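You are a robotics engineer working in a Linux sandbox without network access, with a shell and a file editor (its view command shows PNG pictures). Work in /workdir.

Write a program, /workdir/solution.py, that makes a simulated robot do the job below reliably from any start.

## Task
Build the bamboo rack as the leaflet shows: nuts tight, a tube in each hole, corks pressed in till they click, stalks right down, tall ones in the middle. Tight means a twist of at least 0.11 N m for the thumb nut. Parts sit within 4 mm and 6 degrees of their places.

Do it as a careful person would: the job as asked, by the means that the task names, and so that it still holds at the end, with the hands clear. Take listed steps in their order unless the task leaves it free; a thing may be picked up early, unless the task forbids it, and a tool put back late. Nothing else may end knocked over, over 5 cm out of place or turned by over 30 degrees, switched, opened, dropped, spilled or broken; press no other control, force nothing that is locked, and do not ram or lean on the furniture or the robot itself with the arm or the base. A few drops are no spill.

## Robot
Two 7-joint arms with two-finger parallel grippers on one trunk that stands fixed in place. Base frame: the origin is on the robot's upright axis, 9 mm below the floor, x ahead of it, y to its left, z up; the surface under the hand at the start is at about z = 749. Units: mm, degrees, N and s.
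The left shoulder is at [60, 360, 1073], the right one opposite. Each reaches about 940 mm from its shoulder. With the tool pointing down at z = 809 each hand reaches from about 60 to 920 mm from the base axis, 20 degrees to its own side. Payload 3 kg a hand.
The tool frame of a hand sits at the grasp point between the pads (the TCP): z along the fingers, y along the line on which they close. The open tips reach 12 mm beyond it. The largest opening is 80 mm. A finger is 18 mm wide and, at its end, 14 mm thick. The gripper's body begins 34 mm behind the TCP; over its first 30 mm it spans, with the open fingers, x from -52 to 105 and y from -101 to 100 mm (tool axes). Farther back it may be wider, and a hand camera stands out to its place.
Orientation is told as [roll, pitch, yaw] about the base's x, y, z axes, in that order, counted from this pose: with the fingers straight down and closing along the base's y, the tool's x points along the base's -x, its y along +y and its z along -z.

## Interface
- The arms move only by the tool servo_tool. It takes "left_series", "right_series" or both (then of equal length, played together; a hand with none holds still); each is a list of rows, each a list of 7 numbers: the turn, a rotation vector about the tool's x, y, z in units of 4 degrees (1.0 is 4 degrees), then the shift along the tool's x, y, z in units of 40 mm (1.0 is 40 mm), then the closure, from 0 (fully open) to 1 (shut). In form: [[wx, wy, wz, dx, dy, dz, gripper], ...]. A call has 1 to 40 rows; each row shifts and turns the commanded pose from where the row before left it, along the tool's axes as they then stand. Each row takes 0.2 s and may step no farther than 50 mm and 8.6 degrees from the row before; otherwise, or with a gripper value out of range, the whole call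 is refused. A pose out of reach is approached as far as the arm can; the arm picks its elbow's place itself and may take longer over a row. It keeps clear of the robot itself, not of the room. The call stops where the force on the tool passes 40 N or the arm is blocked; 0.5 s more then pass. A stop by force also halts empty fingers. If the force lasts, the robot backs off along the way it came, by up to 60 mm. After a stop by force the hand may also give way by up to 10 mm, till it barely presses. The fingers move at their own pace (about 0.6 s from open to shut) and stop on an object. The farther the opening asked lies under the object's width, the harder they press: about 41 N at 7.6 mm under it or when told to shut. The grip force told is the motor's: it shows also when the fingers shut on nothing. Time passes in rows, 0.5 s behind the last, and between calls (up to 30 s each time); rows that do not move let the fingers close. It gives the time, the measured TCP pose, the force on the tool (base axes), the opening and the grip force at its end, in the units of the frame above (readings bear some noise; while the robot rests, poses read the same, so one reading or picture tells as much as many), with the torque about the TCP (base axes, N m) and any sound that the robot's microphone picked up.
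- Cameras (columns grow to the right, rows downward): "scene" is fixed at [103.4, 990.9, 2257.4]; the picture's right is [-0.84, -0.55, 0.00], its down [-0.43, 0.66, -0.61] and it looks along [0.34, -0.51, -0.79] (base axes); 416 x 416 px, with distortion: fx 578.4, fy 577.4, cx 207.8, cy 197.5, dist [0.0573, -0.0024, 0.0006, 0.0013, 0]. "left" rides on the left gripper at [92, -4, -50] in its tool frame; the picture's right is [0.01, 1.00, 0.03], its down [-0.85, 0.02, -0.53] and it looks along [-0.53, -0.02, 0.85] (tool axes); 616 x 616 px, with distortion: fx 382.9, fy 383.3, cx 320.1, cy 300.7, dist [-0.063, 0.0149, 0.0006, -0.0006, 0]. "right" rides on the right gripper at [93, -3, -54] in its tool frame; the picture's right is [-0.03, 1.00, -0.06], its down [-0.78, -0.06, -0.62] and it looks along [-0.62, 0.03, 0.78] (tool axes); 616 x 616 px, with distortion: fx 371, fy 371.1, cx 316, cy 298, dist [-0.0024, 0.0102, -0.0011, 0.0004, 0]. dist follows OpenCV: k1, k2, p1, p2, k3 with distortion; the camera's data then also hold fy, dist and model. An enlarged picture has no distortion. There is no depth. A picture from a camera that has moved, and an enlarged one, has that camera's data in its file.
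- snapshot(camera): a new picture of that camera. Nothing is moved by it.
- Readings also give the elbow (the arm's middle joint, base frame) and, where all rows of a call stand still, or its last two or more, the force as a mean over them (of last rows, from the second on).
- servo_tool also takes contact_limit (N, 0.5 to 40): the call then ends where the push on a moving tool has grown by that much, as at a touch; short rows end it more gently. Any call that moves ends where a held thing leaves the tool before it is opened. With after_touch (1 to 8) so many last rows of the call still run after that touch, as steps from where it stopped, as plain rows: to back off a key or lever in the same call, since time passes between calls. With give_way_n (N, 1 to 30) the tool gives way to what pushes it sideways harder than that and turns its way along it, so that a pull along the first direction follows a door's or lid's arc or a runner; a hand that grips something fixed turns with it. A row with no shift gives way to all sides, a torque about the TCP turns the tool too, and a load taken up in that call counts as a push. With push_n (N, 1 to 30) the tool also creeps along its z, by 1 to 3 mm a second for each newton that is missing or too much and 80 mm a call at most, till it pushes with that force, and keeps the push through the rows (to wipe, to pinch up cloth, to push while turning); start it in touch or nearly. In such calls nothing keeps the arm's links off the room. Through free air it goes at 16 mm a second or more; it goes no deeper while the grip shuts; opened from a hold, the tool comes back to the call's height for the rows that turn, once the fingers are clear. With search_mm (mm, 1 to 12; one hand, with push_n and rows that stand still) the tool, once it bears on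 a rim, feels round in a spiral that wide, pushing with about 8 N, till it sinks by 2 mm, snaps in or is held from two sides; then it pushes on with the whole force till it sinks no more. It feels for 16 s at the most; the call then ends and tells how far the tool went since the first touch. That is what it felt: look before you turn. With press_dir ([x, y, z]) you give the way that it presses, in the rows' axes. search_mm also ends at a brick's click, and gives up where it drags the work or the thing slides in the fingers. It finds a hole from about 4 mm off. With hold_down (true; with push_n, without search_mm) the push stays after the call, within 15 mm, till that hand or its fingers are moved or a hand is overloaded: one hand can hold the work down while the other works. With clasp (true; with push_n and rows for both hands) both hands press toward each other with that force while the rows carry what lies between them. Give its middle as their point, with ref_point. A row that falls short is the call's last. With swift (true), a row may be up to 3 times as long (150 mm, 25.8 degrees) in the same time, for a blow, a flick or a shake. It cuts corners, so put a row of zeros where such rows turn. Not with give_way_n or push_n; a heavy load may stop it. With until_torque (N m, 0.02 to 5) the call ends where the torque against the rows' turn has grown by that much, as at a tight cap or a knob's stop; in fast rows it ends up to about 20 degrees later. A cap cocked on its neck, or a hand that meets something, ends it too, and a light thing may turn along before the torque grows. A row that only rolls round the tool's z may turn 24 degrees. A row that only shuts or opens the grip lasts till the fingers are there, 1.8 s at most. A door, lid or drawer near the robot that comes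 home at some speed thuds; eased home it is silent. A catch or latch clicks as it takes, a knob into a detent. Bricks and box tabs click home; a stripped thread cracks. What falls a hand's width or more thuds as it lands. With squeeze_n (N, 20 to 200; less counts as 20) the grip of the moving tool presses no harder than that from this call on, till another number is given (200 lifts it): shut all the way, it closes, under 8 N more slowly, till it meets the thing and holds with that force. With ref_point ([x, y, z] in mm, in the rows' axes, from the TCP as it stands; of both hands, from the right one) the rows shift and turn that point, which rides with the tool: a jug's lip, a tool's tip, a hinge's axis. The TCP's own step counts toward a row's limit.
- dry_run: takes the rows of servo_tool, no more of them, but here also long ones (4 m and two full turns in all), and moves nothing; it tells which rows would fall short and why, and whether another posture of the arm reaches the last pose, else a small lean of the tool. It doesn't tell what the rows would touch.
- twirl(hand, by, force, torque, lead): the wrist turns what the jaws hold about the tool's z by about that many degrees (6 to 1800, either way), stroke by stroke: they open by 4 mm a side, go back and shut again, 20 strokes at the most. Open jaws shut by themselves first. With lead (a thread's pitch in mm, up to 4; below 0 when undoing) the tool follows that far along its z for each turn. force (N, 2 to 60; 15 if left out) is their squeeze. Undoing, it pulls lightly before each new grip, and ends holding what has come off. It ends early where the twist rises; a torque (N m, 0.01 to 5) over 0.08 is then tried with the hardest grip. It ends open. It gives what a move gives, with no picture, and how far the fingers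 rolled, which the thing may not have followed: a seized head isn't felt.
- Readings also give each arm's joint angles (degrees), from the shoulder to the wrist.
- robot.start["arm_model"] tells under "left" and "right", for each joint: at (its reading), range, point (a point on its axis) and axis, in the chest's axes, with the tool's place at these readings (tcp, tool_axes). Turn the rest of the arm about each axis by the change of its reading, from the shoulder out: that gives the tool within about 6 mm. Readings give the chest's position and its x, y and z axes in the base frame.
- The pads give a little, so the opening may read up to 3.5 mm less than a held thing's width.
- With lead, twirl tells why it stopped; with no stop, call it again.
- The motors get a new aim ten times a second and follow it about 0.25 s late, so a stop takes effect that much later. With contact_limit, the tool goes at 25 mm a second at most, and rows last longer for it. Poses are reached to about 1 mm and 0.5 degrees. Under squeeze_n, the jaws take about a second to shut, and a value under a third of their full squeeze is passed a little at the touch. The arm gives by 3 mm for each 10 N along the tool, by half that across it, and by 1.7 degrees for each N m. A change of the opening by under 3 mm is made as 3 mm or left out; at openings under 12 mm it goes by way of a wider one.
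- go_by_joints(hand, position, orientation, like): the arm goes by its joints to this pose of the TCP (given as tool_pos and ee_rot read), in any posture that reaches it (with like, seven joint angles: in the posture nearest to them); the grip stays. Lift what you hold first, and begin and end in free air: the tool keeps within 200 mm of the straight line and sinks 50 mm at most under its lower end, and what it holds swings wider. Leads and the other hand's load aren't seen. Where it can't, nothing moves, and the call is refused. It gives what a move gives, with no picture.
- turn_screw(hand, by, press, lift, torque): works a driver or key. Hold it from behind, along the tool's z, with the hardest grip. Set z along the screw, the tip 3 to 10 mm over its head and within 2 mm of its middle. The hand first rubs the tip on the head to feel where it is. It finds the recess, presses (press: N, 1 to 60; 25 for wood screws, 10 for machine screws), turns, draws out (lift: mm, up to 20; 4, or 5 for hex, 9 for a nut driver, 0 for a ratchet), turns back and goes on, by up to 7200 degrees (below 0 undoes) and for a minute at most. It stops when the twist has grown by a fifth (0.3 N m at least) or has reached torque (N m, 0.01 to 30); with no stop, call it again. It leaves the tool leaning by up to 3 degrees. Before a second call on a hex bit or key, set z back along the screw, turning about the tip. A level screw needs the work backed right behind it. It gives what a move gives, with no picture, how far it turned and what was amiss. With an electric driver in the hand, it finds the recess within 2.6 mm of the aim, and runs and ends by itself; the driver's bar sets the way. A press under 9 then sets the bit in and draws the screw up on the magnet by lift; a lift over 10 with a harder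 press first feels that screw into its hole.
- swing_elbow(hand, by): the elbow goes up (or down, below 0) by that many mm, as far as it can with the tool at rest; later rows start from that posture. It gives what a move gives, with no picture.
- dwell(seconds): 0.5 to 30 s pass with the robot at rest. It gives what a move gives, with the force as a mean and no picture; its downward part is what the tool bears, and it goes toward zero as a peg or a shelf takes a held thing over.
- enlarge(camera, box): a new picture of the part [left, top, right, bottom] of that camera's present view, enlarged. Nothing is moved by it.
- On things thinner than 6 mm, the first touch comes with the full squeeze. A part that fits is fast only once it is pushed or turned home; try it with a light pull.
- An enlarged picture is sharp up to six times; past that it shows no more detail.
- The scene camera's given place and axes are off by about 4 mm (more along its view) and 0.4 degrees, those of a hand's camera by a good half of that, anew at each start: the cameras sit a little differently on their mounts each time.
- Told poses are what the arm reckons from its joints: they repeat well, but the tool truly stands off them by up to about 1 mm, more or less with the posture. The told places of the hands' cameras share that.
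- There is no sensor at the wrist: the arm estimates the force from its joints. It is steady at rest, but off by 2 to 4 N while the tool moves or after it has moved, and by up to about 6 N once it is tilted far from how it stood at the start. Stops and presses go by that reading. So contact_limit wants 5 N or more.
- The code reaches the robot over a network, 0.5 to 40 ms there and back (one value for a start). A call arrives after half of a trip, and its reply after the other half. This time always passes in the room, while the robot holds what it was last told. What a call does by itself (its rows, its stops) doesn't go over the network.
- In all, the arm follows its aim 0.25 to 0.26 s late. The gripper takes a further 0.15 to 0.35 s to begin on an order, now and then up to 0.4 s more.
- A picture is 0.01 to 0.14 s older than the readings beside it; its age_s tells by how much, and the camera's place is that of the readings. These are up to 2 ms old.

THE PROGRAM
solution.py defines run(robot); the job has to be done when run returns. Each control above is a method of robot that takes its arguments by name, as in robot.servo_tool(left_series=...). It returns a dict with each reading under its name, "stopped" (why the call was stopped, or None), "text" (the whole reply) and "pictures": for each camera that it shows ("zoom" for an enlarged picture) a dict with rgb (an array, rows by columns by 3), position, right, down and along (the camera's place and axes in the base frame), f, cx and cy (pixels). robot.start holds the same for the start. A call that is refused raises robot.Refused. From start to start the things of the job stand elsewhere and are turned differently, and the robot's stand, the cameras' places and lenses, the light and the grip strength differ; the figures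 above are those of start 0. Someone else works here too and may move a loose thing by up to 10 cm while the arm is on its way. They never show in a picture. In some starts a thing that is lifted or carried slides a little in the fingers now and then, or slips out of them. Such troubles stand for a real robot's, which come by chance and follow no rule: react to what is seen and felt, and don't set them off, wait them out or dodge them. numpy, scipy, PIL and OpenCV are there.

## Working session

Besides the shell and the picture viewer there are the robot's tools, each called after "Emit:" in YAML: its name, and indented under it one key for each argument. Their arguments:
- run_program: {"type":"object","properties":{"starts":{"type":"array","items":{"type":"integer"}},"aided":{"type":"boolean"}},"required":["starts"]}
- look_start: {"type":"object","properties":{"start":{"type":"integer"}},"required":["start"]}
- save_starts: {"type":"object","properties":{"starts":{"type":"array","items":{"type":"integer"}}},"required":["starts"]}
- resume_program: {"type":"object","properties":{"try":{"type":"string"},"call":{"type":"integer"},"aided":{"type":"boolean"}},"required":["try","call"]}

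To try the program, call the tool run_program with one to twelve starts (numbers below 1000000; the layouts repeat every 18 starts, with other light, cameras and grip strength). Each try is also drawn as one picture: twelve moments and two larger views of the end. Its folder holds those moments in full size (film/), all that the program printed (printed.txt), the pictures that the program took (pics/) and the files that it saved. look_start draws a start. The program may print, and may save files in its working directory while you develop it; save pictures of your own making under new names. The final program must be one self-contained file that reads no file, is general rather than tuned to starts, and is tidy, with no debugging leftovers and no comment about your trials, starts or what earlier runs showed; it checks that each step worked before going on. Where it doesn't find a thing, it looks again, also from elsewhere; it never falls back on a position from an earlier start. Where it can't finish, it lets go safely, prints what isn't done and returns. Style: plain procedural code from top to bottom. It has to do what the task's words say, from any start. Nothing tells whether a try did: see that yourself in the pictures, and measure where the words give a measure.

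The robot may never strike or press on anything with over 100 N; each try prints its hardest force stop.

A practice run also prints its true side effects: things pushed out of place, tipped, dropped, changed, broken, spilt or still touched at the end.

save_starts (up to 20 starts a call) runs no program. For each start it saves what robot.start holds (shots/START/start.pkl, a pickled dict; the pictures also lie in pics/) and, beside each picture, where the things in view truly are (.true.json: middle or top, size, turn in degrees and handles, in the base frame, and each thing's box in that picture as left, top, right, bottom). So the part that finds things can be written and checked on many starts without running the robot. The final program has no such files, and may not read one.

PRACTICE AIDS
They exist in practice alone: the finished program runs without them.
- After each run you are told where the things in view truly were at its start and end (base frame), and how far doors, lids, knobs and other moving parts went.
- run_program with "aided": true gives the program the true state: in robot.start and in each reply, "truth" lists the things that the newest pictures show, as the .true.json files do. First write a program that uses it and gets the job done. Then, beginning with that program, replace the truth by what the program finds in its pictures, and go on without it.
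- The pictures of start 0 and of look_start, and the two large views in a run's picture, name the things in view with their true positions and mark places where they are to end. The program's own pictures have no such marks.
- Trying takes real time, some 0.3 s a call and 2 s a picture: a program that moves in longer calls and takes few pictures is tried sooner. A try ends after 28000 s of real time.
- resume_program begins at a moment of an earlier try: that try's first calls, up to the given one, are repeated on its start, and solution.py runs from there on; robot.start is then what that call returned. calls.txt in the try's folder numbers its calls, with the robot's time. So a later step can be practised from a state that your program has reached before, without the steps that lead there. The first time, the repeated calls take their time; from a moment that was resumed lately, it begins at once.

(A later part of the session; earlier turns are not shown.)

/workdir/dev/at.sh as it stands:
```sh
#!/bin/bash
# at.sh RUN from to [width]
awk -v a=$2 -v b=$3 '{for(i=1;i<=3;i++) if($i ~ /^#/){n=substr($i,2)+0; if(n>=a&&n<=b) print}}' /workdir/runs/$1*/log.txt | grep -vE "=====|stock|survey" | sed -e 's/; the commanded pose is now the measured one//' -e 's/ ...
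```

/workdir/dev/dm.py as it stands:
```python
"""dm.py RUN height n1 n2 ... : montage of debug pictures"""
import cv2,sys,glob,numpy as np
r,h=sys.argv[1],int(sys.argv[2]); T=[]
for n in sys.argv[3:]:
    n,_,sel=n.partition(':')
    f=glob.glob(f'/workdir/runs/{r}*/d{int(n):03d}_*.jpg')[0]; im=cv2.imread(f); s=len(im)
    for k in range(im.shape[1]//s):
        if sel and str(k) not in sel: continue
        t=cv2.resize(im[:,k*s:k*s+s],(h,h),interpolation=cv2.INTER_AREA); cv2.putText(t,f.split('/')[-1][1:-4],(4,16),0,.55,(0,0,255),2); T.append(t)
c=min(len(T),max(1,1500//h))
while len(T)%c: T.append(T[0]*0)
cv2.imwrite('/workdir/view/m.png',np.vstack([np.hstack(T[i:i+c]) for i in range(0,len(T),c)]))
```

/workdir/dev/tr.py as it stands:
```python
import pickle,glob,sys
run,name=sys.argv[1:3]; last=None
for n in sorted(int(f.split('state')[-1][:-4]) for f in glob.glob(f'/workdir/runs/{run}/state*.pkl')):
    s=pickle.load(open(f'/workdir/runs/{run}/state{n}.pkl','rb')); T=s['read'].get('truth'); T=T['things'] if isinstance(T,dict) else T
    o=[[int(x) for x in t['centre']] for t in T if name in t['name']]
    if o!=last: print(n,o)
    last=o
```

View /workdir/view/m.png

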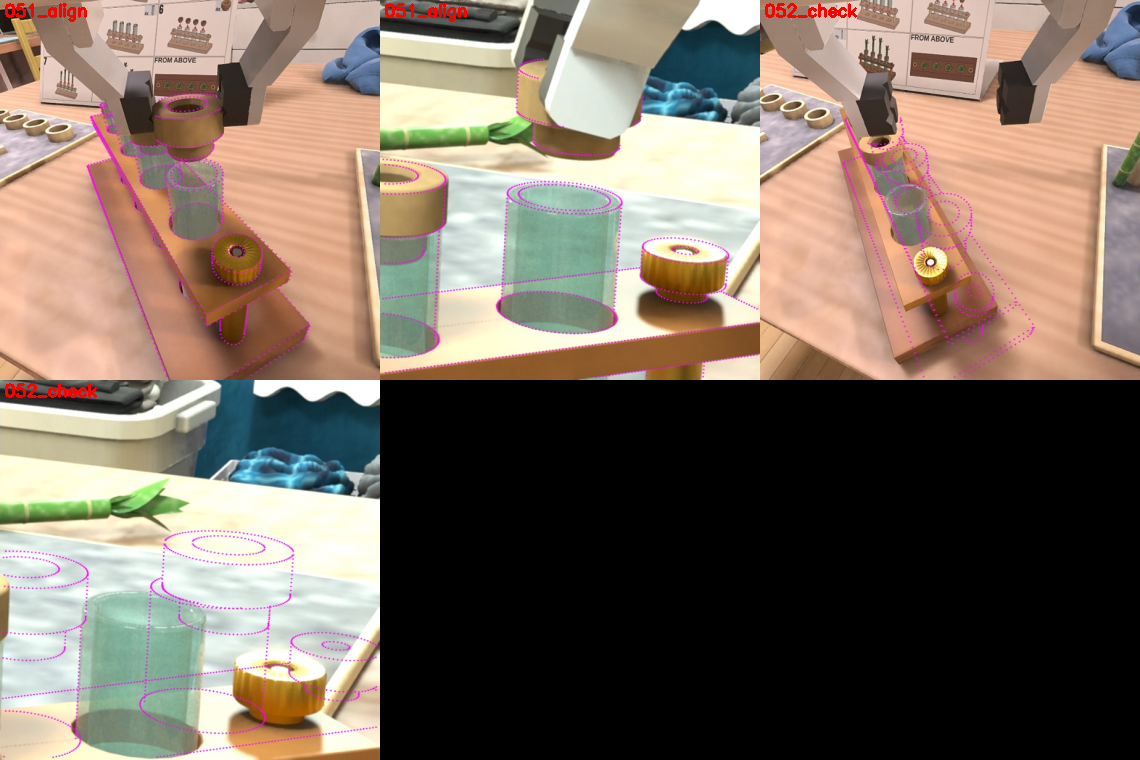

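```bash
cd /workdir/dev; sed -n '/^def resting_/,/^def find_long/p' src/50_find.py | head -5; grep -n "^def " src/50_find.py src/60_plan.py; grep -n "LEDGES" src/*.py
```

```text
def resting_poses(kind, leans):
    """All the different poses of a small part at these tilts."""
    yaws = {0: (0,), 180: (0,), 90: range(0, 180, 10) if kind == "sleeve" else range(0, 360, 20)}
    return [at_rest(kind, lean, yaw) for lean in leans for yaw in yaws.get(lean, range(0, 360, 20))]

src/50_find.py:3:def best_of(bodies, count=1, apart=0):
src/50_find.py:12:def sweep(body, views, centre, reach, count):
src/50_find.py:30:def rows_of_four(found, spacing):
src/50_find.py:46:def find_boards(kind, views, centre, reach, heights, resize=False):
src/50_find.py:61:def find_mat(holder, views, centre):
src/50_find.py:73:def edge_near(a, b, views, direction, reach):
src/50_find.py:85:def find_table_edge(views, behind):
src/50_find.py:95:def find_leaflet(points, views):
src/50_find.py:119:def support_at(point):
src/50_find.py:126:def axis_points(body, count=8):
src/50_find.py:130:def credit(body):
src/50_find.py:135:def plausible(body, views, others):
src/50_find.py:151:def accept(candidates, views, others, count, least):
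src/50_find.py:160:def warmth(points, views, others):
src/50_find.py:174:def warm_spots(views, centre, reach, others):
src/50_find.py:185:def at_rest(kind, lean, yaw):
src/50_find.py:191:def resting_poses(kind, leans):
src/50_find.py:197:def candidates_in(areas, kind, leans, views, others, count):
src/50_find.py:212:def find_small(kind, views, centre, reach, others, count):
src/50_find.py:229:def seen_closely(part, views):
src/50_find.py:238:def tint(view, point):
src/50_find.py:248:def tinted(points, views, level, others=(), quorum=3):
src/50_find.py:259:def run_through(points, middle, axis, radius):
src/50_find.py:268:def straight_runs(points, radius, shortest):
src/50_find.py:286:def stalk_along(line, views, others, kinds=tuple(STEM)):
src/50_find.py:315:def sort_stalks(views):
src/50_find.py:327:def tube_along(line, views, others):
src/50_find.py:344:def find_long(kind, views, centre, reach, others, count):
src/60_plan.py:3:def rack():
src/60_plan.py:7:def on_base(x, z):
src/60_plan.py:11:def host_of(step):
src/60_plan.py:15:def entry_of(step):
src/60_plan.py:22:def mouths(step):
src/60_plan.py:27:def all_but(*bodies):
src/60_plan.py:31:def obstacles(*without):
src/60_plan.py:35:def load_of(hand):
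src/60_plan.py:39:def held_part():
src/60_plan.py:43:def arm_bodies(hand, pose, angles):
src/60_plan.py:50:def hand_skin():
src/60_plan.py:60:def arm_skin(hand, pose, angles, width, load=None):
src/60_plan.py:71:def rooms_from(points, gaps, bodies, enough):
src/60_plan.py:83:def clearance(points, gaps, bodies, enough):
src/60_plan.py:87:def grips(kind):
src/60_plan.py:125:def end_grips(kind):
src/60_plan.py:133:def same_poses(body):
src/60_plan.py:143:def crowding(hand, pose, angles, width, bodies):
src/60_plan.py:166:def stances(hand, body, ways):
src/60_plan.py:190:def gateway(body, pose):
src/60_plan.py:195:def easiest(stance, around):
src/60_plan.py:209:def plan_transfer(parts, targets, ways, gone=(), dearest=60, onward=None):
src/60_plan.py:237:def floor_room(points, *without):
src/60_plan.py:250:def overturned(part):
src/60_plan.py:254:def free_spots(part, shunned=()):
src/60_plan.py:276:def rack_strain(pose):
src/60_plan.py:287:def plan_base():
src/60_plan.py:305:def plan_mounting(parts, seats, gone=()):
src/60_plan.py:315:def plan_relay(parts, seats, gone=(), shunned=()):
src/60_plan.py:331:def can_take(part, around):
src/60_plan.py:335:def stays_clear(points, gaps, way, around):
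src/60_plan.py:342:def drags(part):
src/60_plan.py:364:def plan_drag(parts):
src/60_plan.py:375:def parts_for(seats):
src/60_plan.py:379:def plan_step(seats):
src/60_plan.py:401:def open_seats():
src/60_plan.py:412:def ladder(hand, pose, angles, heights):
src/60_plan.py:424:def arc(hand, start, end):
src/60_plan.py:439:def route(hand, goal, width):
src/60_plan.py:465:def plan_put(targets):
src/60_plan.py:473:def in_twirl(rod):
src/60_plan.py:480:def view_pose(hand, point, azimuth, elevation, distance):
src/60_plan.py:487:def drawn_in(hand, pose):
src/10_head.py:33:LEDGES = (BASE_TOP, RAIL_TOP, TUBE_TOP)
src/50_find.py:221:        on_rack = [(rise, now.base.pose[:3, 3], (130, 130)) for rise in LEDGES]
src/50_find.py:232:    areas = [(rise, middle_of(part), (8, 8)) for rise in (0, MAT, *LEDGES) if abs(rise - lowest) < 10]
```

```bash
cd /workdir/dev; sed -n 1,135p src/10_head.py
```

```text
"""Builds the bamboo rack: sleeves, rail, thumb nuts, tubes, corks and stalks, in the leaflet's order.

The hand cameras calibrate themselves on a survey of the table. Things are found by matching
their outlines to the edges in several pictures. One hand carries a part while the other watches
it from the side, so that it is lined up with its seat before it goes in.

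Lengths are in mm and angles in degrees. A pose is a 4 x 4 matrix in the base frame.
"""
from collections import Counter
from contextlib import suppress
from functools import cache
from itertools import combinations, islice, permutations, product
from math import hypot
from types import SimpleNamespace as Record

import cv2
import numpy as np
from scipy.spatial import cKDTree
from scipy.spatial.distance import cdist
from scipy.spatial.transform import Rotation

HANDS = ("left", "right")
OTHER = {"left": "right", "right": "left"}
SIDE = {"left": 1, "right": -1}
X_AXIS, Y_AXIS, UP = np.eye(3)

# The kit at its nominal size. The origin of a thing is the middle of its foot.
HOLES = (-75, -25, 25, 75)
RODS = (-112.5, 112.5)
BASE_TOP, POCKET_FLOOR, RAIL_FOOT, RAIL_TOP, ROD_TOP = 21.0, 12.0, 69.0, 77.5, 89.6
TUBE_LENGTH, TUBE_FLOOR, CORK_PLUG, CORK_LENGTH = 96.2, 4.4, 8.8, 20.0
TUBE_TOP = POCKET_FLOOR + TUBE_LENGTH
LEDGES = (BASE_TOP, RAIL_TOP, TUBE_TOP)
MAT = 7.6
STEM = {"short stalk": 133.5, "tall stalk": 167.0}
LEAVES = 41.0
# The tilts at which the small parts can rest: on end, toppled, and leaning on something.
ON_END = {"sleeve": (0,), "nut": (0, 180), "cork": (0, 180)}
TOPPLED = {"sleeve": (90,), "nut": (90,), "cork": (90, 61)}
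LEANING = {"sleeve": (30, 50, 70), "nut": (30, 60, 120, 150), "cork": (25, 120, 155)}
# Brightness and two hues as weights of red, green and blue.
COLOUR_AXES = np.float32([[0.33, 0.34, 0.33], [-0.9, 0.9, 0], [-0.35, -0.35, 0.7]])
# The colours of stalks and glass and of brass and cork, as weights of the logarithms of red, green and blue.
GREEN, WARM = np.float32([[-0.78, 1, -0.22], [1, -0.3, -0.7]])
STALK_TINT, TUBE_TINT = 0.18, 0.07
HOLDER = {"tube": "tube holder", "short stalk": "stalk holder", "tall stalk": "stalk holder"}

# Solids as (is round, middle x, middle y, half x, half y, lowest z, highest z).
SOLIDS = {
    "base": [(False, 0, 0, 130, 41, 1.5, BASE_TOP)] + [(True, x, 0, 2.87, 2.87, BASE_TOP, ROD_TOP - 1) for x in RODS],
    "rail": [(False, 0, 0, 124.15, 21.15, 0, 8.5)],
    "sleeve": [(True, 0, 0, 6.7, 6.7, 0.4, 47.6)],
    "nut": [(True, 0, 0, 10.15, 10.15, 4.2, 12.3), (True, 0, 0, 6.05, 6.05, 0.3, 4.2)],
    "tube": [(True, 0, 0, 13.45, 13.45, 1.5, TUBE_LENGTH)],
    "cork": [(True, 0, 0, 14.4, 14.4, CORK_PLUG, 19.5), (True, 0, 0, 10.1, 10.1, 1.0, CORK_PLUG)],
    "short stalk": [(True, 0, 0, 5.55, 5.55, 0.3, STEM["short stalk"])],
    "tall stalk": [(True, 0, 0, 5.55, 5.55, 0.3, STEM["tall stalk"])],
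    "stalk holder": [(True, 0, 0, 11.25, 11.25, 0, 38.5)],
    "tube holder": [(True, 0, 0, 19.3, 19.3, 0, 14)],
    "mat": [(False, 0, 0, 125.1, 130, 0, MAT - 0.6), (False, 0, 0, 120.3, 125.3, 0, MAT)],
    "blocks": [(False, x, -15, 5.5, 20, 0, 17.5) for x in (-50, 50)],
    "pegs": [(True, x, -87, 6, 6, 0, 24.5) for x in (-34, 34)],
    "hole": [],
}
# Further circles that show on a thing, as (middle x, z, radius).
CIRCLES = {
    "base": [(x, BASE_TOP, 14.6) for x in HOLES],
    "rail": [(x, 8.5, 14.3) for x in HOLES] + [(x, 8.5, 3.65) for x in RODS],
    "sleeve": [(0, 0.2, 3.6), (0, 47.8, 3.6)],
    "nut": [(0, 0.2, 3.1), (0, 12.4, 3.1)],
    "tube": [(0, TUBE_LENGTH, 10.8)],
    "cork": [(0, 0, 6.4), (0, CORK_LENGTH, 8.1)],
    "short stalk": [(0, 22 + 33.3 * k, 5.9) for k in range(4)],
    "tall stalk": [(0, 22 + 33.3 * k, 5.9) for k in range(5)],
    "stalk holder": [(0, 38.5, 6.3)],
    "tube holder": [(0, 14, 14)],
    "hole": [(0, 0, 14.5)],
}

# The leaflet's steps as (kind, x and z of its foot on the base).
STEPS = ([("sleeve", x, BASE_TOP) for x in RODS] + [("rail", 0, RAIL_FOOT)] + [("nut", x, RAIL_TOP) for x in RODS]
         + [("tube", x, POCKET_FLOOR) for x in HOLES] + [("cork", x, TUBE_TOP - CORK_PLUG) for x in HOLES]
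         + [("tall stalk" if abs(x) < 50 else "short stalk", x, POCKET_FLOOR + TUBE_FLOOR) for x in (-75, 75, -25, 25)])
# The height at which the foot of a part meets the rack.
ENTRY = {"sleeve": ROD_TOP, "rail": ROD_TOP, "nut": ROD_TOP, "tube": RAIL_TOP, "cork": TUBE_TOP,
         **dict.fromkeys(STEM, TUBE_TOP - CORK_PLUG + CORK_LENGTH)}
HOVER = 12.0
# How far above its place a part comes to rest until it is screwed down or pressed in.
PROUD = {"nut": 5.8, "cork": 2.0}
# The thread's pitch, and the twist (N m) to be felt: the 0.11 that is asked and a margin for the reading's error.
PITCH, TWIST = 1.0, 0.15
# The way of a cork into its tube, as (tilt, shift toward the low side, shift across, depth of the low side).
DIP = ((14, -2.6, 0, -1), (14, -2.6, 0, 3.5), (14, 0, 0, 4), (14, 0.4, 1.5, 4.5), (14, 0.4, 1.5, 4.5),
       (14, 0.7, -1.5, 5), (14, 0.7, -1.5, 5), (14, 1, 1.5, 5.4), (14, 1, 1.5, 5.4),
       (12, 1.4, -1, 5.7), (5, 1.8, 0, 5.8), (0, 0.3, 0, 5.8))
# The part that takes another in, where that is not the base.
HOST = {"tube": "rail", "cork": "tube", **dict.fromkeys(STEM, "cork")}

# How far the pads' middle and the fingertips lie ahead of the TCP, and half the side of a pad.
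PAD_AHEAD, TIP, PAD_HALF = 3.2, 12.0, 8.8
# Long parts are held at these heights, the best first.
GRIP_HEIGHTS = {"sleeve": (39, 24), "tube": (84, 48, 22, 12),
                "short stalk": (119, 85, 45), "tall stalk": (122, 152, 137, 90, 50)}
# How far a part is lifted out of its place, and how far it may be dragged where the jaws cannot get round it.
LIFT, DRAGS = 48, (45, 90, 150)
# Places, as (back along the tool, up), that a hand passes on its way to and from a grip.
APPROACH = 55
SWEEP = ((0, 0), (0, 12), (12, 0), (0, 26), (26, 0), (0, 42), (42, 0), (0, 60), (0, 85),
         (APPROACH, 0), (APPROACH, 35), (APPROACH, 70))
# Views of each half of the table as (outward shift of the aim, outward azimuth, elevation, distance).
SURVEY = ((-290, 0, 58, 400), (-200, -20, 82, 400), (0, 60, 55, 420),
          (0, 0, 52, 430), (50, 0, 85, 400), (0, -85, 58, 410))

# So many tries are made with one grip; after so many moves that bring the job no further, the program gives up.
TRIES, PATIENCE = 4, 18

# What the program knows at present; run() fills it.
now = Record()


class Setback(Exception):
    """A step did not work out."""


# ---------------------------------------------------------------- poses

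def unit(v):
    return v / np.maximum(np.linalg.norm(v, axis=-1, keepdims=True), 1e-9)


def turn(axis, degrees):
    return Rotation.from_rotvec(unit(np.asarray(axis, float)) * np.radians(degrees)).as_matrix()


def turn_onto(a, b):
```

```bash
cd /workdir/dev; sed -n 119,237p src/50_find.py
```

```text
def support_at(point):
    """The height of the table or of the mat that lies there."""
    inside = [[point[0], point[1], now.table + 3]]
    on_mat = any(distance_to(body, inside)[0] < 0 for body in now.scenery if body.kind == "mat")
    return now.table + MAT * now.scale * on_mat


def axis_points(body, count=8):
    return to_world(body.pose, np.linspace(0.1, 0.9, count)[:, None] * UP * length_of(body.kind))


def credit(body):
    """A found body's score, less something for each time that a hand has looked for it there in vain."""
    return body.score - 0.3 * sum(np.linalg.norm(middle_of(body) - place) < 15 for place in now.vain)


def plausible(body, views, others):
    """Whether a body is on the table, stands inside nothing, rests on something and shows in more than one view."""
    axis, core = axis_points(body), body.solids[0][3] / 2
    floors, sunk, afloat = (("mat", "base", "rail", "tube"), 2.2, 3) if body.kind in ON_END else (("mat",), 8, 4.5)
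    if to_local(now.table_edge, middle_of(body))[0] < -10 or any(
            distance_to(other, axis).min() < (-2.5 if other.kind in floors else core)
            for other in (*others, *now.rests) if other.kind not in (HOLDER.get(body.kind), "pegs")):
        return False
    skin = to_world(body.pose, surface(with_leaves(body).solids, 4.0))
    gaps = [(distance_to(other, skin).min(), other.kind) for other in (*others, *now.rests)]
    floor = min([skin[:, 2].min() - now.table] + [gap for gap, kind in gaps if kind in floors])
    shown = (len(shown_edges(view, [body], 5.0, others)[0]) > 0.5 * len(outline(body, view.pose[:3, 3], 5.0)[0])
             for view in views)
    return floor > -sunk and min(floor, min(gaps)[0]) < afloat and sum(shown) > 1


def accept(candidates, views, others, count, least):
    """The best of the plausible candidates."""
    taken = []
    for body in sorted(candidates, key=credit, reverse=True):
        if len(taken) < count and body.score > least and plausible(body, views, [*others, *taken]):
            taken.append(body)
    return taken


def warmth(points, views, others):
    """By how much the views show each point in a warmer colour than nearly all of a ring around it."""
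    total, seen = np.zeros((2, len(points)))
    for view in views:
        zoom = view.f / now.lens[view.hand].f
        if view.warmth is None:
            view.warmth = np.log(cv2.medianBlur(view.rgb, 2 * round(4 * zoom) + 1) + np.float32(12)) @ WARM
        pixels, free = in_sight(view, points, [with_leaves(body) for body in others if body.kind != "mat"])
        ring = [look_up(view.warmth, pixels + 22 * zoom * turn(UP, angle)[:2, 0]) for angle in range(0, 360, 30)]
        total += free * np.clip(look_up(view.warmth, pixels) - np.sort(ring, 0)[-3:], -0.1, 0.3).mean(0)
        seen += free
    return total / np.maximum(seen + 0.5, 4)


def warm_spots(views, centre, reach, others):
    """The places on the table where something small, of brass or cork, is likeliest to lie."""
    xs, ys = span(reach[0], 4), span(reach[1], 4)
    points = grid(xs, ys, [12]) + [*centre[:2], now.table]
    clear = np.min([distance_to(with_leaves(body), points) for body in others if body.kind != "mat"], 0) > 4
    warm = (warmth(points, views, others) * clear * (to_local(now.table_edge, points)[:, 0] > 0)).reshape(len(xs), -1)
    peaks = np.flatnonzero((warm >= cv2.dilate(warm, np.ones((7, 7)))) & (warm > 0))
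    spots = best_of([Record(pose=pose_of(points[k]), score=warm.flat[k]) for k in peaks], 12, apart=20)
    return [spot.pose[:3, 3] for spot in spots]


def at_rest(kind, lean, yaw):
    """The pose of a part that touches level ground at a tilt, with its middle over the origin."""
    body, axes = thing(kind, np.eye(4)), turn(UP, yaw) @ turn(Y_AXIS, lean)
    return at_height(pose_of(-axes @ middle_of(body), axes), -(surface(body.solids, 3.0) @ axes[2]).min(initial=0))


def resting_poses(kind, leans):
    """All the different poses of a small part at these tilts."""
    yaws = {0: (0,), 180: (0,), 90: range(0, 180, 10) if kind == "sleeve" else range(0, 360, 20)}
    return [at_rest(kind, lean, yaw) for lean in leans for yaw in yaws.get(lean, range(0, 360, 20))]


def candidates_in(areas, kind, leans, views, others, count):
    """The likeliest small parts of a kind, resting at these tilts in areas given as (height, centre, reach)."""
    def by_warmth(bodies):
        middles = np.reshape([middle_of(body) for body in bodies], (-1, 3))
        for body, bonus in zip(bodies, warmth(middles, views, others)):
            body.score += 0.8 * max(0, bonus)
        return sorted(bodies, key=credit, reverse=True)

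    rough = [body for pose, (rise, *area) in product(resting_poses(kind, leans), areas)
             for body in sweep(thing(kind, shifted(pose, UP * (now.table + rise * now.scale))), views, *area, 60)]
    rough = islice((body for body in by_warmth(rough) if plausible(body, views, others)), count)
    return by_warmth([refined(body, views, 2.5, (12, 12, 0) if 1 < tilt(body.pose) < 179 else 0, others)
                      for body in rough])


def find_small(kind, views, centre, reach, others, count):
    """So many sleeves, nuts or corks and a few runners-up: on end, or failing that toppled, on the rack or leaning."""
    def found():
        return accept(candidates, views, others, count + 3, 0.36)

    everywhere = [(rise, centre, reach) for rise in (0, MAT)]
    candidates = candidates_in(everywhere, kind, ON_END[kind], views, others, 6 * count + 2)
    if sum(credit(body) > 0.7 for body in found()) < count:
        spots = list(product((0, MAT), warm_spots(views, centre, reach, others), [[length_of(kind) / 2 + 4] * 2]))
        on_rack = [(rise, now.base.pose[:3, 3], (130, 130)) for rise in LEDGES]
        for areas, leans in ((spots, TOPPLED[kind]), (on_rack, ON_END[kind] + TOPPLED[kind]), (spots, LEANING[kind])):
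            candidates += candidates_in(areas, kind, leans, views, others, 24)
            if sum(credit(body) > 0.62 for body in found()) >= count:
                break
    return found()


def seen_closely(part, views):
    """The best reading of a small part from enlarged views, in a list that is empty if they do not show it."""
    lowest = to_world(part.pose, surface(part.solids, 3.0))[:, 2].min() - now.table
    areas = [(rise, middle_of(part), (8, 8)) for rise in (0, MAT, *LEDGES) if abs(rise - lowest) < 10]
    candidates = candidates_in(areas, part.kind, ON_END[part.kind] + TOPPLED[part.kind], views, all_but(), 16)
    candidates.append(refined(part, views, 2, (5, 5, 0) if 1 < tilt(part.pose) < 179 else 0, all_but()))
    return accept(candidates, views, all_but(), 1, 0.55)
```

```bash
cd /workdir/dev; sed -n 1,410p src/60_plan.py
```

```text
# ---------------------------------------------------------------- planning

def rack():
    return [now.base] + [thing(kind, now.base.pose @ pose) for (kind, _, _), pose in now.mounted.items()]


def on_base(x, z):
    return pose_of(now.scale * np.array([x, 0, z]))


def host_of(step):
    return next((other for other in now.mounted if other[0] == HOST.get(step[0]) and other[1] in (0, step[1])), None)


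def entry_of(step):
    """The pose of a part whose foot is just meeting the rack."""
    host = host_of(step)
    offset = now.mounted[host] @ inverse(on_base(*host[1:])) if host else np.eye(4)
    return now.base.pose @ offset @ on_base(step[1], ENTRY[step[0]])


def mouths(step):
    """The points at which a part first meets the rack."""
    return to_world(entry_of(step), [[now.scale * x, 0, 0] for x in (RODS if step[0] == "rail" else (0,))])


def all_but(*bodies):
    return [body for body in (*now.scenery, *now.parts, *rack()) if all(body is not other for other in bodies)]


def obstacles(*without):
    return [with_leaves(body) for body in all_but(*without)] + now.rests


def load_of(hand):
    return now.held if now.held and now.held.hand == hand else None


def held_part():
    return thing(now.held.kind, tool(now.held.hand) @ now.held.pose)


def arm_bodies(hand, pose, angles):
    _, _, _, elbow, wrist, _, _ = kinematics(hand, angles[None])[1][0]
    forearm = make_body("hand", pose_of(wrist, turn_onto(UP, unit(elbow - wrist))), [(True, 0, 0, 75, 75, -60, 440)])
    return [gripper(pose, opening(hand)), forearm]


@cache
def hand_skin():
    """Points on the shut hand, the gap that each needs, and the way in which it moves as the jaws open."""
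    solids = gripper(np.eye(4), 0.01).solids
    parts = [(surface(solids[:2], 3.5), 1.0, 0.5), (surface(solids[2:6], 5), 2.0, 0.5),
             (surface(solids[6:], 12), 7.0, 0)]
    return (np.vstack([points for points, _, _ in parts]),
            np.concatenate([np.full(len(points), gap) for points, gap, _ in parts]),
            np.vstack([np.sign(points) * Y_AXIS * share for points, _, share in parts]))


def arm_skin(hand, pose, angles, width, load=None):
    """Points on a hand, its forearm and what it holds, and the gap that each needs."""
    points, gaps, opens = hand_skin()
    _, _, _, elbow, wrist, _, _ = kinematics(hand, angles[None])[1][0]
    held = np.zeros((0, 3))
    if load:
        held = to_world(load.pose, surface(with_leaves(thing(load.kind, load.pose)).solids, 8))
    points = to_world(pose, np.vstack([points + width * opens, held]))
    return np.vstack([points, np.linspace(wrist, elbow, 6)]), np.r_[gaps, np.zeros(len(held)), np.full(6, 80)]


def rooms_from(points, gaps, bodies, enough):
    """By how much the points clear each body, beyond the gaps that they need; at most what is enough."""
    rooms = np.array(np.broadcast_to(enough, len(bodies)), float)
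    if bodies:
        middles = np.array([body.pose[:3, 3] + body.ball[0] * body.pose[:3, 2] for body in bodies])
        radii = np.array([body.ball[1] for body in bodies]) + np.maximum(rooms, 0)
        near = cdist(middles, points) < radii[:, None] + gaps
        for k in np.flatnonzero(near.any(1)):
            rooms[k] = min(rooms[k], (distance_to(bodies[k], points[near[k]]) - gaps[near[k]]).min())
    return rooms


def clearance(points, gaps, bodies, enough):
    return rooms_from(points, gaps, bodies, enough).min(initial=enough)


def grips(kind):
    """The ways to hold a thing: the tool's pose in the thing's frame, the width between the pads, and a cost."""
    def grip(pad_middle, lean, width, cost, yaw=0):
        axes = tool_axes(0, lean, yaw)
        pose = pose_of(pad_middle - PAD_AHEAD * axes[:, 2], axes)
        return Record(pose=pose, lean=lean, width=width, aligns=kind in GRIP_HEIGHTS, cost=cost)

    def extent(lean):
        return PAD_HALF * (abs(np.cos(np.radians(lean))) + abs(np.sin(np.radians(lean))))

    size, width = now.scale, 2 * thing(kind, np.eye(4)).solids[0][4]
    if kind == "base":
        return [grip([x * size, side * 26.2 * size, POCKET_FLOOR * size + 1.5 + extent(lean)],
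                     lean, 29.5 * size, abs(x) / 10 + abs(lean) / 4)
                for x, side, lean in product(HOLES, (-1, 1), (0, -10, 10))]
    if kind == "rail":
        by_edges = [grip([x, 0, z], lean, width, abs(x) / 12 + abs(lean) / 10 + (z > 5))
                    for x, lean in product(span(50, 12.5), (0, -12, 12)) for z in (4.2, extent(lean) + 1.5)]
        by_holes = [grip([x * size, 0, extent(0) + z], 0, 24.5 * size, 3 + z + abs(x) / 12, yaw=90)
                    for x, z in product((0, -50, 50), (1.5, 4))]
        return by_edges + by_holes
    ways = []
    for lean in (*span(90, 15), -110, 110, -135, 135):
        if kind in ("nut", "cork"):
            from_above = extent(lean) + (2.5 if kind == "nut" else 9.5)
            heights = [from_above if abs(lean) <= 90 else length_of(kind) - extent(lean) - 1.5]
        else:
            heights = size * np.array(GRIP_HEIGHTS[kind])
        shallow = extent(lean) - min(width / 2 - 1.2, 5)
        for (rank, height), out in product(enumerate(heights), (0, shallow / 2, shallow) if abs(lean) >= 45 else (0,)):
            cost = rank + out / 5 + abs(lean) / (12 if kind in PROUD else 90) + 0.7 * (lean % 90 > 0)
            way = grip([np.sign(lean) * out, 0, height], lean, width, cost)
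            points, gaps, _ = hand_skin()
            if distance_to(with_leaves(thing(kind, np.eye(4))), to_world(way.pose, points[gaps > 2])).min() > 2:
                ways.append(way)
    return ways


def end_grips(kind):
    """The ways to hold a small part by its ends, to take it out of a place where the jaws cannot get round it."""
    length, axes = length_of(kind), np.c_[Y_AXIS, UP, X_AXIS]
    return [Record(pose=pose_of([-PAD_AHEAD - out, aside, length / 2], axes), lean=90, width=length, aligns=True,
                   cost=8 + (out + abs(aside)) / 2)
            for out, aside in product((3.5, 7), (0, -4.5, 4.5)) if kind in ON_END]


def same_poses(body):
    """The poses in which a body would look just as it does."""
    if body.kind in ("base", "rail"):
        spins = (0,) if body.kind == "base" else (0, 180)
        return np.array([body.pose @ pose_of(0, turn(UP, spin)) for spin in spins])
    pose = body.pose @ pose_of(0, turn(UP, heading(body.pose[2 if tilt(body.pose) > 5 else 0, :3])))
    ends = [pose, pose @ pose_of(UP * length_of("sleeve"), turn(Y_AXIS, 180))] if body.kind == "sleeve" else [pose]
    return np.array([end @ pose_of(0, turn(UP, spin)) for end in ends for spin in range(0, 360, 10)])


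def crowding(hand, pose, angles, width, bodies):
    """The cost of working with open jaws at a pose, coming along the tool and leaving upward; and how far to open."""
    mats = [body for body in bodies if body.kind == "mat"]
    bodies = [body for body in bodies if body.kind != "mat"]
    weights = np.array([0.02 if body.kind == "base" else 0.1 for body in bodies])
    best = np.inf, 0
    for play, cost in ((14, 0), (9, 0.7), (5, 2.5)):
        points, gaps = arm_skin(hand, pose, angles, width + play)
        heights = points[:, 2] - gaps + 0.8 - now.table
        sunk = np.maximum(0, MAT * now.scale - heights)
        coming = points - sunk[:, None] / max(-pose[2, 2], 0.3) * pose[:3, 2]
        low = np.vstack([points[sunk > 0], coming[sunk > 0]]) * [1, 1, 0] + UP * (now.table + 3)
        beside = min([distance_to(mat, low).min(initial=6) for mat in mats], default=6)
        if cost < best[0] and heights.min() > 0 and beside > 0.3 and width + play < 80:
            rooms = np.full(len(bodies), 8.0)
            for back, up in SWEEP:
                if rooms.min() > 0:
                    rooms = rooms_from(points - back * pose[:3, 2] + up * UP, gaps, bodies, rooms)
            if rooms.min() > 0:
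                best = min(best, (cost + weights @ (8 - rooms) ** 2 + 0.15 * (6 - beside) ** 2, width + play))
    return best


def stances(hand, body, ways):
    """For each way to hold a body: the tool's poses all round it, with the arm's posture and its cost.

    A thing that lies may also be taken askew, by a grip that swings it into line as the jaws close.
    Poses in which a grip has failed cost more, and after setbacks all costs are shuffled a little.
    """
    found = []
    for swing in (0, -20, 20, -40, 40) if getattr(body, "may_swing", False) else (0,):
        poses = same_poses(body)[None] @ np.array([way.pose for way in ways])[:, None]
        poses[..., :3, :3] = turn(UP, swing) @ poses[..., :3, :3]
        angles, costs = (values.reshape(*poses.shape[:2], -1) for values in postures(hand, poses))
        costs = (costs[..., 0] + abs(angles[..., 6]) / 120 + abs(angles[..., 4]) / 150 + 6 * abs(poses[..., 2, 1])
                 + 3 * np.maximum(0, SIDE[hand] * poses[..., 1, 2])
                 + np.linalg.norm(body.pose[:3, 3] - shoulder(hand)) / 100 + abs(swing) / 5 + getattr(body, "cost", 0))
        failures = sum((np.linalg.norm(poses[..., :3, 3] - pose[:3, 3], axis=-1) < 8)
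                       & (abs(poses[..., :3, 1] @ pose[:3, 1]) > 0.95) for pose in now.failed_grips)
        costs += 20 * failures ** 2 + now.chance.random((len(ways), 1)) * min(1.5 * now.setbacks, 8)
        slant = np.radians(abs(swing))
        found += [Record(hand=hand, body=body, way=way, poses=poses[k], angles=angles[k], costs=costs[k], best=None,
                         width=way.width / np.cos(slant) + 25 * np.tan(slant))
                  for k, way in enumerate(ways) if np.isfinite(costs[k]).any() and (not swing or way.aligns)]
    return found


def gateway(body, pose):
    """From where the tool comes to its pose at a body: from above at a place that is to be filled, else from behind."""
    return shifted(pose, UP * body.hover) if hasattr(body, "hover") else backed(pose, APPROACH)


def easiest(stance, around):
    """The easiest of a stance's poses among the bodies around it."""
    if stance.best is None:
        stance.best = Record(cost=np.inf)
        for k in np.argsort(stance.costs):
            if stance.costs[k] < stance.best.cost - 0.5:
                cost, width = crowding(stance.hand, stance.poses[k], stance.angles[k], stance.width, around)
                better = stance.costs[k] + cost < stance.best.cost
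                if better and np.isfinite(postures(stance.hand, gateway(stance.body, stance.poses[k]))[1][0]):
                    stance.best = Record(cost=stance.costs[k] + cost, pose=stance.poses[k],
                                         width=width, body=stance.body)
    return stance.best


def plan_transfer(parts, targets, ways, gone=(), dearest=60, onward=None):
    """The easiest way to take one of the parts to one of the targets in one grip, or None.

    onward gives the further cost of getting on from a target.
    """
    options, best = [], None
    for hand in HANDS:
        picks = [stance for part in parts for stance in stances(hand, part, ways)]
        if len(targets) > 6:
            picks = [pick for pick in picks if easiest(pick, obstacles(pick.body, *gone)).cost < dearest]
        usable = [way for way in ways if any(pick.way is way for pick in picks)]
        puts = [stance for target in targets if usable for stance in stances(hand, target, usable)]
        options += [(pick.way.cost + pick.costs.min() + put.costs.min(), pick, put)
                    for pick, put in product(picks, puts) if pick.way is put.way]
    for least, pick, put in sorted(options, key=lambda option: option[0]):
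        limit, around = dearest - getattr(put.body, "onward", 0), [pick.body, *gone]
        if least > limit - 0.5:
            continue
        cost = pick.way.cost + easiest(pick, obstacles(*around)).cost
        if cost + put.costs.min() < limit and cost + easiest(put, obstacles(*around)).cost < limit:
            if onward and not hasattr(put.body, "onward"):
                put.body.onward = onward(put.body)
            cost += put.best.cost + getattr(put.body, "onward", 0)
            if cost < dearest:
                dearest, best = cost, Record(hand=pick.hand, grip=pick.way, pick=pick.best, put=put.best, cost=cost)
    return best


def floor_room(points, *without):
    """How far places lie from everything that stands on the table, from the mats' rims and from the table's edge."""
    places = points.reshape(-1, 3) * [1, 1, 0]
    room = to_local(now.table_edge, places)[:, 0] + 10
    for body in obstacles(*without):
        if body.kind == "mat":
            rim = (abs(to_local(body.pose, places)[:, :2]) - body.solids[0][3:5]).max(1)
            room = np.minimum(room, 5 * abs(rim) - 60)
        else:
            room = np.minimum(room, distance_to(body, places + UP * (now.table + 15)))
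    return room.reshape(points.shape[:-1])


def overturned(part):
    return part.kind in PROUD and tilt(part.pose) > 105


def free_spots(part, shunned=()):
    """The part at free places that suit one arm or both, upright or lying, and well away from the shunned things.

    A nut or cork that is upside down is tilted just so far that it topples onto its side when it is let go.
    """
    places = grid(np.arange(440, 800, 20), now.middle + span(400, 20), [0])
    for body in shunned:
        places = places[distance_to(body, places + UP * now.table) > 160]
    left, right = (np.maximum(0, abs(np.hypot(*(places - shoulder(hand)).T[:2]) - 600) - 60) / 30 for hand in HANDS)
    leans = (87,) if part.kind in STEM else (0,) if part.kind == "rail" else (110,) if overturned(part) else (0, 90)
    skin, spots = surface(with_leaves(part).solids, 40), []
    for lean in leans:
        for yaw in range(0, 360, 30) if lean or part.kind == "rail" else (0,):
            pose = at_rest(part.kind, lean, yaw)
            room = floor_room(places[:, None] + to_world(pose, skin), part).min(1)
            costs = np.where(room > 15, np.maximum(0, 60 - room) / 10 + lean / 15, np.inf)
            for k in {(costs + strain).argmin() for strain in (left + right, left + right / 10, right + left / 10)}:
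                spot = thing(part.kind, shifted(pose, places[k] + UP * support_at(places[k])))
                spots.append(Record(**vars(spot), cost=costs[k] + (left[k] + right[k]) / 3, hover=25))
    return [spot for spot in spots if np.isfinite(spot.cost)]


def rack_strain(pose):
    """How badly the base would stand for the arms; infinite if neither can turn a nut on one of its rods."""
    rods = to_world(pose, [[x * now.scale, 0, 0] for x in RODS])
    left, right = (np.linalg.norm((rods - shoulder(hand))[:, :2], axis=1) for hand in HANDS)
    farthest = np.minimum(left, right).max()
    strain = (np.clip((right.max() - 745) / 12, 0, 4) + np.clip((left.max() - 780) / 20, 0, 4)
              + max(0, farthest - 745) / 12)
    brink = max(0, 100 - to_local(now.table_edge, rods)[:, 0].min()) / 30
    return strain + brink if farthest < 775 else np.inf


def plan_base():
    """The way to slide the base to where the arms reach all of it, or None if it is best left where it is."""
    start, skin, options = now.base.pose, surface(now.base.solids[:1], 12), []
    for x, y, yaw in grid(np.arange(-240, 20, 15), span(150, 15), span(90, 10)):
        step = np.array([x, y, 0, 0, 0, np.radians(yaw)])
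        options.append((rack_strain(advanced(start, step)) + 1.5 + hypot(x, y) / 80 + abs(yaw) / 50, step))
    around, targets = [body for body in obstacles(now.base) if all(body.kind != kind for kind, _, _ in now.mounted)], []
    for cost, step in sorted(options, key=lambda option: option[0]):
        if cost >= rack_strain(start) or len(targets) == 6:
            break
        swept = np.vstack([to_world(advanced(start, share * step), skin) for share in np.linspace(0, 1, 9)[1:]])
        gaps = np.repeat(np.linspace(2, 14, 8), len(skin))
        if to_local(now.table_edge, swept)[:, 0].min() > 0 and clearance(swept, gaps, around, 0) >= 0:
            swept = [body for x in RODS for body in in_twirl((advanced(start, step) @ on_base(x, 0))[:3, 3])]
            targets.append(Record(**vars(thing("base", advanced(start, step))), cost=cost + 3 * len(swept)))
    return plan_transfer([now.base], targets, grips("base"))


def plan_mounting(parts, seats, gone=()):
    """The easiest way to take one of the parts straight to one of the seats, or None."""
    best = None
    for kind in dict.fromkeys(seat.kind for seat in seats):
        ways = [way for way in grips(kind) if abs(way.lean) <= 90]
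        of_kind = ([body for body in bodies if body.kind == kind] for bodies in (parts, seats))
        best = plan_transfer(*of_kind, ways, gone, best.cost if best else 60) or best
    return best


def plan_relay(parts, seats, gone=(), shunned=()):
    """The way to set one of the parts down where it can be taken better, or None."""
    def onward(spot):
        plan = plan_mounting([spot], seats, [part, *gone])
        if plan:
            return max(0, plan.cost - 26) / 2
        return 15 if tilt(spot.pose) > 5 and plan_transfer([spot], upright, ways, [part, *gone]) else np.inf

    for part in parts:
        spots, ways = free_spots(part, shunned), grips(part.kind) + end_grips(part.kind)
        upright = [spot for spot in spots if tilt(spot.pose) < 5]
        if plan := plan_transfer([part], spots, ways, gone, 100, onward if seats and not overturned(part) else None):
            return plan
    return None


def can_take(part, around):
    return any(easiest(stance, around).cost < 40 for hand in HANDS for stance in stances(hand, part, grips(part.kind)))


def stays_clear(points, gaps, way, around):
    """Whether points get no nearer to anything than they may, or already are, as they move a way."""
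    shares = np.linspace(0, 1, int(np.linalg.norm(way) / 9) + 1)
    rooms = np.array([rooms_from(points + share * way, gaps, around, 0) for share in shares])
    return (rooms - rooms[0]).min() > -1


def drags(part):
    """The ways to draw a part over the table with the shut fingertips on top of it, the best first."""
    ways = [Record(pose=pose_of(0, tool_axes(0, lean)) @ pose_of([PAD_HALF * np.sign(lean), 0, -TIP]), width=0)
            for lean in span(60, 10)]
    skin, around, plans = to_world(part.pose, surface(part.solids, 4)), obstacles(part), []
    crest = skin[np.hypot(*(skin - middle_of(part)).T[:2]) < 6, 2].max()
    top = thing("hole", at_height(pose_of(middle_of(part)), crest))
    touches = [(hand, easiest(stance, around)) for hand in HANDS for stance in stances(hand, top, ways)]
    pulls = [way * turn(UP, heading(part.pose[:3, 2]) + azimuth)[:, 0]
             for way, azimuth in product(DRAGS, range(0, 360, 20))]
    pulls = [pull for pull in pulls if crest < now.table + 45 and stays_clear(skin, np.zeros(len(skin)), pull, around)
             and to_local(now.table_edge, middle_of(part) + pull)[0] > 30]
    for (hand, touch), pull in product([(hand, touch) for hand, touch in touches if touch.cost < np.inf], pulls):
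        (angles,), (awkward,) = postures(hand, shifted(touch.pose, pull))
        if awkward < np.inf and stays_clear(*arm_skin(hand, touch.pose, angles, 0), pull, around):
            rolling = np.linalg.norm(np.cross(unit(pull), part.pose[:3, 2]))
            room = np.minimum(floor_room(skin + pull, part), 50).mean()
            cost = touch.cost + awkward + np.linalg.norm(pull) / 10 + 40 * rolling - room
            plans.append(Record(hand=hand, part=part, pose=touch.pose, pull=pull, cost=cost))
    return sorted(plans, key=lambda plan: plan.cost)


def plan_drag(parts):
    """The best way to draw one of the parts out of a tight place, if possible to where it can be taken; or None."""
    plans, tried = [plan for part in parts for plan in drags(part)], []
    for plan in plans:
        if all(plan.pull is not pull for pull in tried):
            tried.append(plan.pull)
            if can_take(thing(plan.part.kind, shifted(plan.part.pose, 0.8 * plan.pull)), obstacles(plan.part)):
                return plan
    return plans[0] if plans else None


def parts_for(seats):
    return [part for part in now.parts if any(part.kind == seat.kind for seat in seats)]


def plan_step(seats):
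    """What to do next toward filling the seats: mount a part, set one down elsewhere first, or clear the way to one."""
    parts = parts_for(seats)
    swept = [body for seat in seats if seat.kind == "nut" for body in in_twirl(seat.pose[:3, 3]) if body.kind in STEM]
    if swept and (plan := plan_relay(swept, [])):
        return plan
    for askew in (False, True):
        for part in parts:
            part.may_swing = askew and abs(tilt(part.pose) - 90) < 20
        chosen = [part for part in parts if part.may_swing == askew]
        plan = plan_mounting(chosen, seats) or plan_relay(chosen, seats)
        if plan:
            return plan
    pairs = sorted(product(parts, now.parts), key=lambda pair: distance_to(pair[0], axis_points(pair[1])).min())
    for part, other in pairs:
        if other is not part and distance_to(part, axis_points(other)).min() < 130:
            helps = plan_mounting([part], seats, [other]) or plan_relay([part], seats, [other])
            if helps and (plan := plan_relay([other], [], shunned=[part])):
                return plan
    return None


def open_seats():
    """The parts of the leaflet's present step that are still to be mounted, each in its place, from left to right."""
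    steps = [step for step in STEPS if step not in now.mounted]
    seats = [Record(**vars(thing(kind, now.base.pose @ on_base(x, z + PROUD.get(kind, 0)))), step=(kind, x, z))
             for kind, x, z in steps if z == steps[0][2]]
    seats.sort(key=lambda seat: -seat.pose[1, 3])
    for rank, seat in enumerate(seats):
        seat.cost, seat.hover = 4 * rank, entry_of(seat.step)[2, 3] - seat.pose[2, 3] + HOVER
    return seats
```

```bash
cd /workdir/dev; grep -v " \. " ../runs/049_start126/log.txt | awk '{n=substr($3,2)+0} n>=403 && n<=700' | grep -v " pic \|trued\|registered\|watch\|error\|measured" | cut -c1-480 | head -40
```

```text
1419   965 #403 in place [cork 25 99.4] 0.83 [0.73 -0.2 0.5 -1 0.16 0]
1419   965 #403 ===== [[cork -25 99.4] [cork -75 99.4]]
1422   965 #403 plan cork right lean -15 [-0.83 0 23.4] pick <[697.2 -149.9 780.4] z[0.2 0.17 -0.97] x-140> 38.5 12.2 put <[660.9 13.4 876] z[0.09 0.24 -0.97] x-109> 43.5 7.95 True
1427   971 #406 sighted cork 0.29 [6.41 4.98 0 0 0 0]
1427   971 #406 SETBACK the cork is not where it was
1427   971 #406 ===== [[cork -25 99.4] [cork -75 99.4]]
1470  1028 #446 rack 0.8 <[651 37.8 748.8] z[0 0 1] x112>
1471  1028 #446 in place [cork -25 99.4] 0.25 [0.06 0.25 0.03 0.91 -0.79 -0]
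1471  1028 #446 in place [cork -75 99.4] 0.21 [-0.12 1.24 -1.85 -0.98 0.24 -0]
1591  1079 #460 closer cork <[719 -142.7 760.8] z[-0.69 0.05 0.72] x179> 0.51 [[<[718.5 -137.8 761.4] z[-0.66 -0.23 0.71] x-160> 0.7]]
1591  1079 #460 stock [[short stalk <[794.6 -275.9 759.1] z[0.01 0 1] x0> 0.74] [tall stalk <[692.3 -345.6 763.2] z[0.93 -0.36 0] x68> 0.64] [short stalk <[858 -71.3 754.3] z[-0.72 -0.69 0.11] x-39> 0.65] [cork <[743.7 -290 756.9] z[0 0 1] x0> 0.87] [tall stalk <[727.4 -209.6 762.3] z[-0.58 0.81 0.01] x35> 0.64] [cork <[718.5 -137.8 761.4] z[-0.66 -0.23 0.71] x-160> 0.7]]
1591  1079 #460 ===== [[cork -25 99.4] [cork -75 99.4]]
1597  1079 #460 plan cork right lean 30 [1.6 0 24.3] pick <[742.7 -288.8 781.2] z[0.32 -0.38 -0.87] x-49> 43.5 17.1 put <[662.5 13.6 877.2] z[-0.47 0.17 -0.87] x160> 43.5 8.44 True
1603  1089 #463 sighted cork 0.92 [-0.48 0.13 -0.04 0 0 -0]
1645  1130 #482 inserted [0.16 -0.58 0.71 -0.01 0 0]
1657  1138 #492 in place [cork -25 99.4] 0.88 [0.67 -0.63 0.1 -0.13 -0.08 0]
1658  1138 #492 ===== [[cork -75 99.4]]
1706  1138 #492 drag right <[708.2 -138.1 800.3] z[-0.3 0.17 -0.94] x149> [34.7 28.6 0]
1726  1176 #497 SETBACK no cork can be taken
1726  1176 #497 ===== [[cork -75 99.4]]
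1770  1235 #537 rack 0.8 <[651 37.8 749.1] z[0 0 1] x112>
1771  1235 #537 in place [cork -75 99.4] 0.21 [0.27 1.2 -2.13 -1.1 -0.11 0]
1876  1283 #548 closer cork <[1093.8 -515.2 774.7] z[-0.06 0.31 -0.95] x-60> 0.48 []
1890  1300 #560 closer cork <[654 -83.2 782.8] z[-0.81 -0.58 -0.02] x37> 0.44 []
1905  1319 #572 closer cork <[712 -139.4 757.5] z[-0.18 -0.14 0.97] x-140> 0.69 [[<[718.4 -137.6 761.8] z[-0.66 -0.25 0.71] x-159> 0.7]]
1905  1319 #572 stock [[short stalk <[794.7 -275.7 759.2] z[0.01 0 1] x0> 0.73] [tall stalk <[692.4 -345.3 763.2] z[0.93 -0.36 0] x68> 0.64] [short stalk <[857.9 -71.3 754.2] z[-0.72 -0.69 0.11] x-39> 0.65] [tall stalk <[728.9 -211.5 762.4] z[-0.58 0.81 0.01] x35> 0.7] [cork <[718.4 -137.6 761.8] z[-0.66 -0.25 0.71] x-159> 0.7]]
1906  1319 #572 ===== [[cork -75 99.4]]
1931  1319 #572 drag right <[708.2 -138 800.7] z[-0.3 0.17 -0.94] x149> [33.9 29.5 0]
1951  1360 #577 SETBACK no cork can be taken
1951  1360 #577 ===== [[cork -75 99.4]]
1989  1413 #615 rack 0.81 <[651.1 37.9 749.1] z[0 0 1] x112>
1990  1413 #615 in place [cork -75 99.4] 0.19 [0.58 0.73 -1.02 0.26 -0.1 0]
2073  1449 #619 drifted 0.54 [-19.1 -39.1 45.2 151.3 37 51.3 -27.6] [27.5 -28 -0 153.4 0.02 42.6 -0.06]
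2081  1462 #629 closer cork <[574.5 83.1 784.5] z[0.91 0.38 0.18] x21> 0.4 []
2084  1466 #630 drifted 0.53 [15.4 -25.9 -47.1 140.2 -16.2 58 -70] [-34.2 -17.4 -0.26 140.6 5.88 56.4 -87]
2093  1480 #640 closer cork <[514.5 490 772.3] z[0.88 0.03 -0.48] x179> 0.4 []
2108  1502 #654 closer cork <[639.7 -109.3 782.7] z[0.88 0.47 0.04] x24> 0.38 []
2120  1520 #666 closer cork <[623 -88 783.6] z[0.81 0.58 -0.01] x-142> 0.37 []
2120  1520 #666 stock [[short stalk <[794.9 -275.7 759.2] z[0.01 0 1] x0> 0.74] [tall stalk <[692.3 -345.4 763.2] z[0.93 -0.36 0] x68> 0.64] [short stalk <[858 -71.3 754.2] z[-0.72 -0.69 0.11] x-39> 0.65] [tall stalk <[729 -211.4 762.4] z[-0.58 0.81 0.01] x35> 0.7]]
2120  1520 #666 ===== [[cork -75 99.4]]
```

```bash
cd /workdir/dev; grep " pic " ../runs/049_start126/log.txt | sed -n 40,50p | cut -c1-60; n=$(grep "#460 pic" ../runs/049_start126/log.txt | head -1 | awk '{print $5}'); m=$(grep "#406 pic" ../runs/049_start126/log.txt | head -1 | awk '{print $5}'); python3 dm.py 049_start126 400 $m $n; bash at.sh 049_start126 493 497 | cut -c1-200; python3 tr.py 049_start126 cork 2>&1 | tail -5
```

```text
1320   904 #357 pic 40 align
1359   924 #375 pic 41 check
1368   931 #378 pic 42 pick
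1384   945 #386 pic 43 align
1419   965 #403 pic 44 check
1427   971 #406 pic 45 pick
1471  1028 #446 pic 46 check
1471  1028 #446 pic 47 check
1591  1079 #460 pic 48 closer
1591  1079 #460 pic 49 stock
1603  1089 #463 pic 50 pick
#493  r 5 [] -> [724 -147.3 859.8] e[-0.5 0.2 -0.2] F[0.5 0.2 2.7] w43.6 
#494  r 4 [] -> [724.8 -147.4 860.6] e[0.3 0.1 0.6] F[-0.4 -1 -0.3] w0.0 
#495  r 6 [] -> [708.2 -138.2 808.3] e[-0 -0.1 -0] F[-1.8 -2.3 0.7] w0.0 
#496  r 9 [[CL 6]] -> [708.1 -138.1 797.7] e[-0.1 -0 0.4] F[-1.6 1.1 1.5] w0.0 
#497  r 17 [] -> [743.3 -109.6 820.1] e[0.3 -0.1 -0.1] F[-1.2 0.5 0.6] w0.0 
#497 SETBACK no cork can be taken
Traceback (most recent call last):
  File "/workdir/dev/tr.py", line 5, in <module>
    o=[[int(x) for x in t['centre']] for t in T if name in t['name']]
                                              ^
TypeError: 'NoneType' object is not iterable
```

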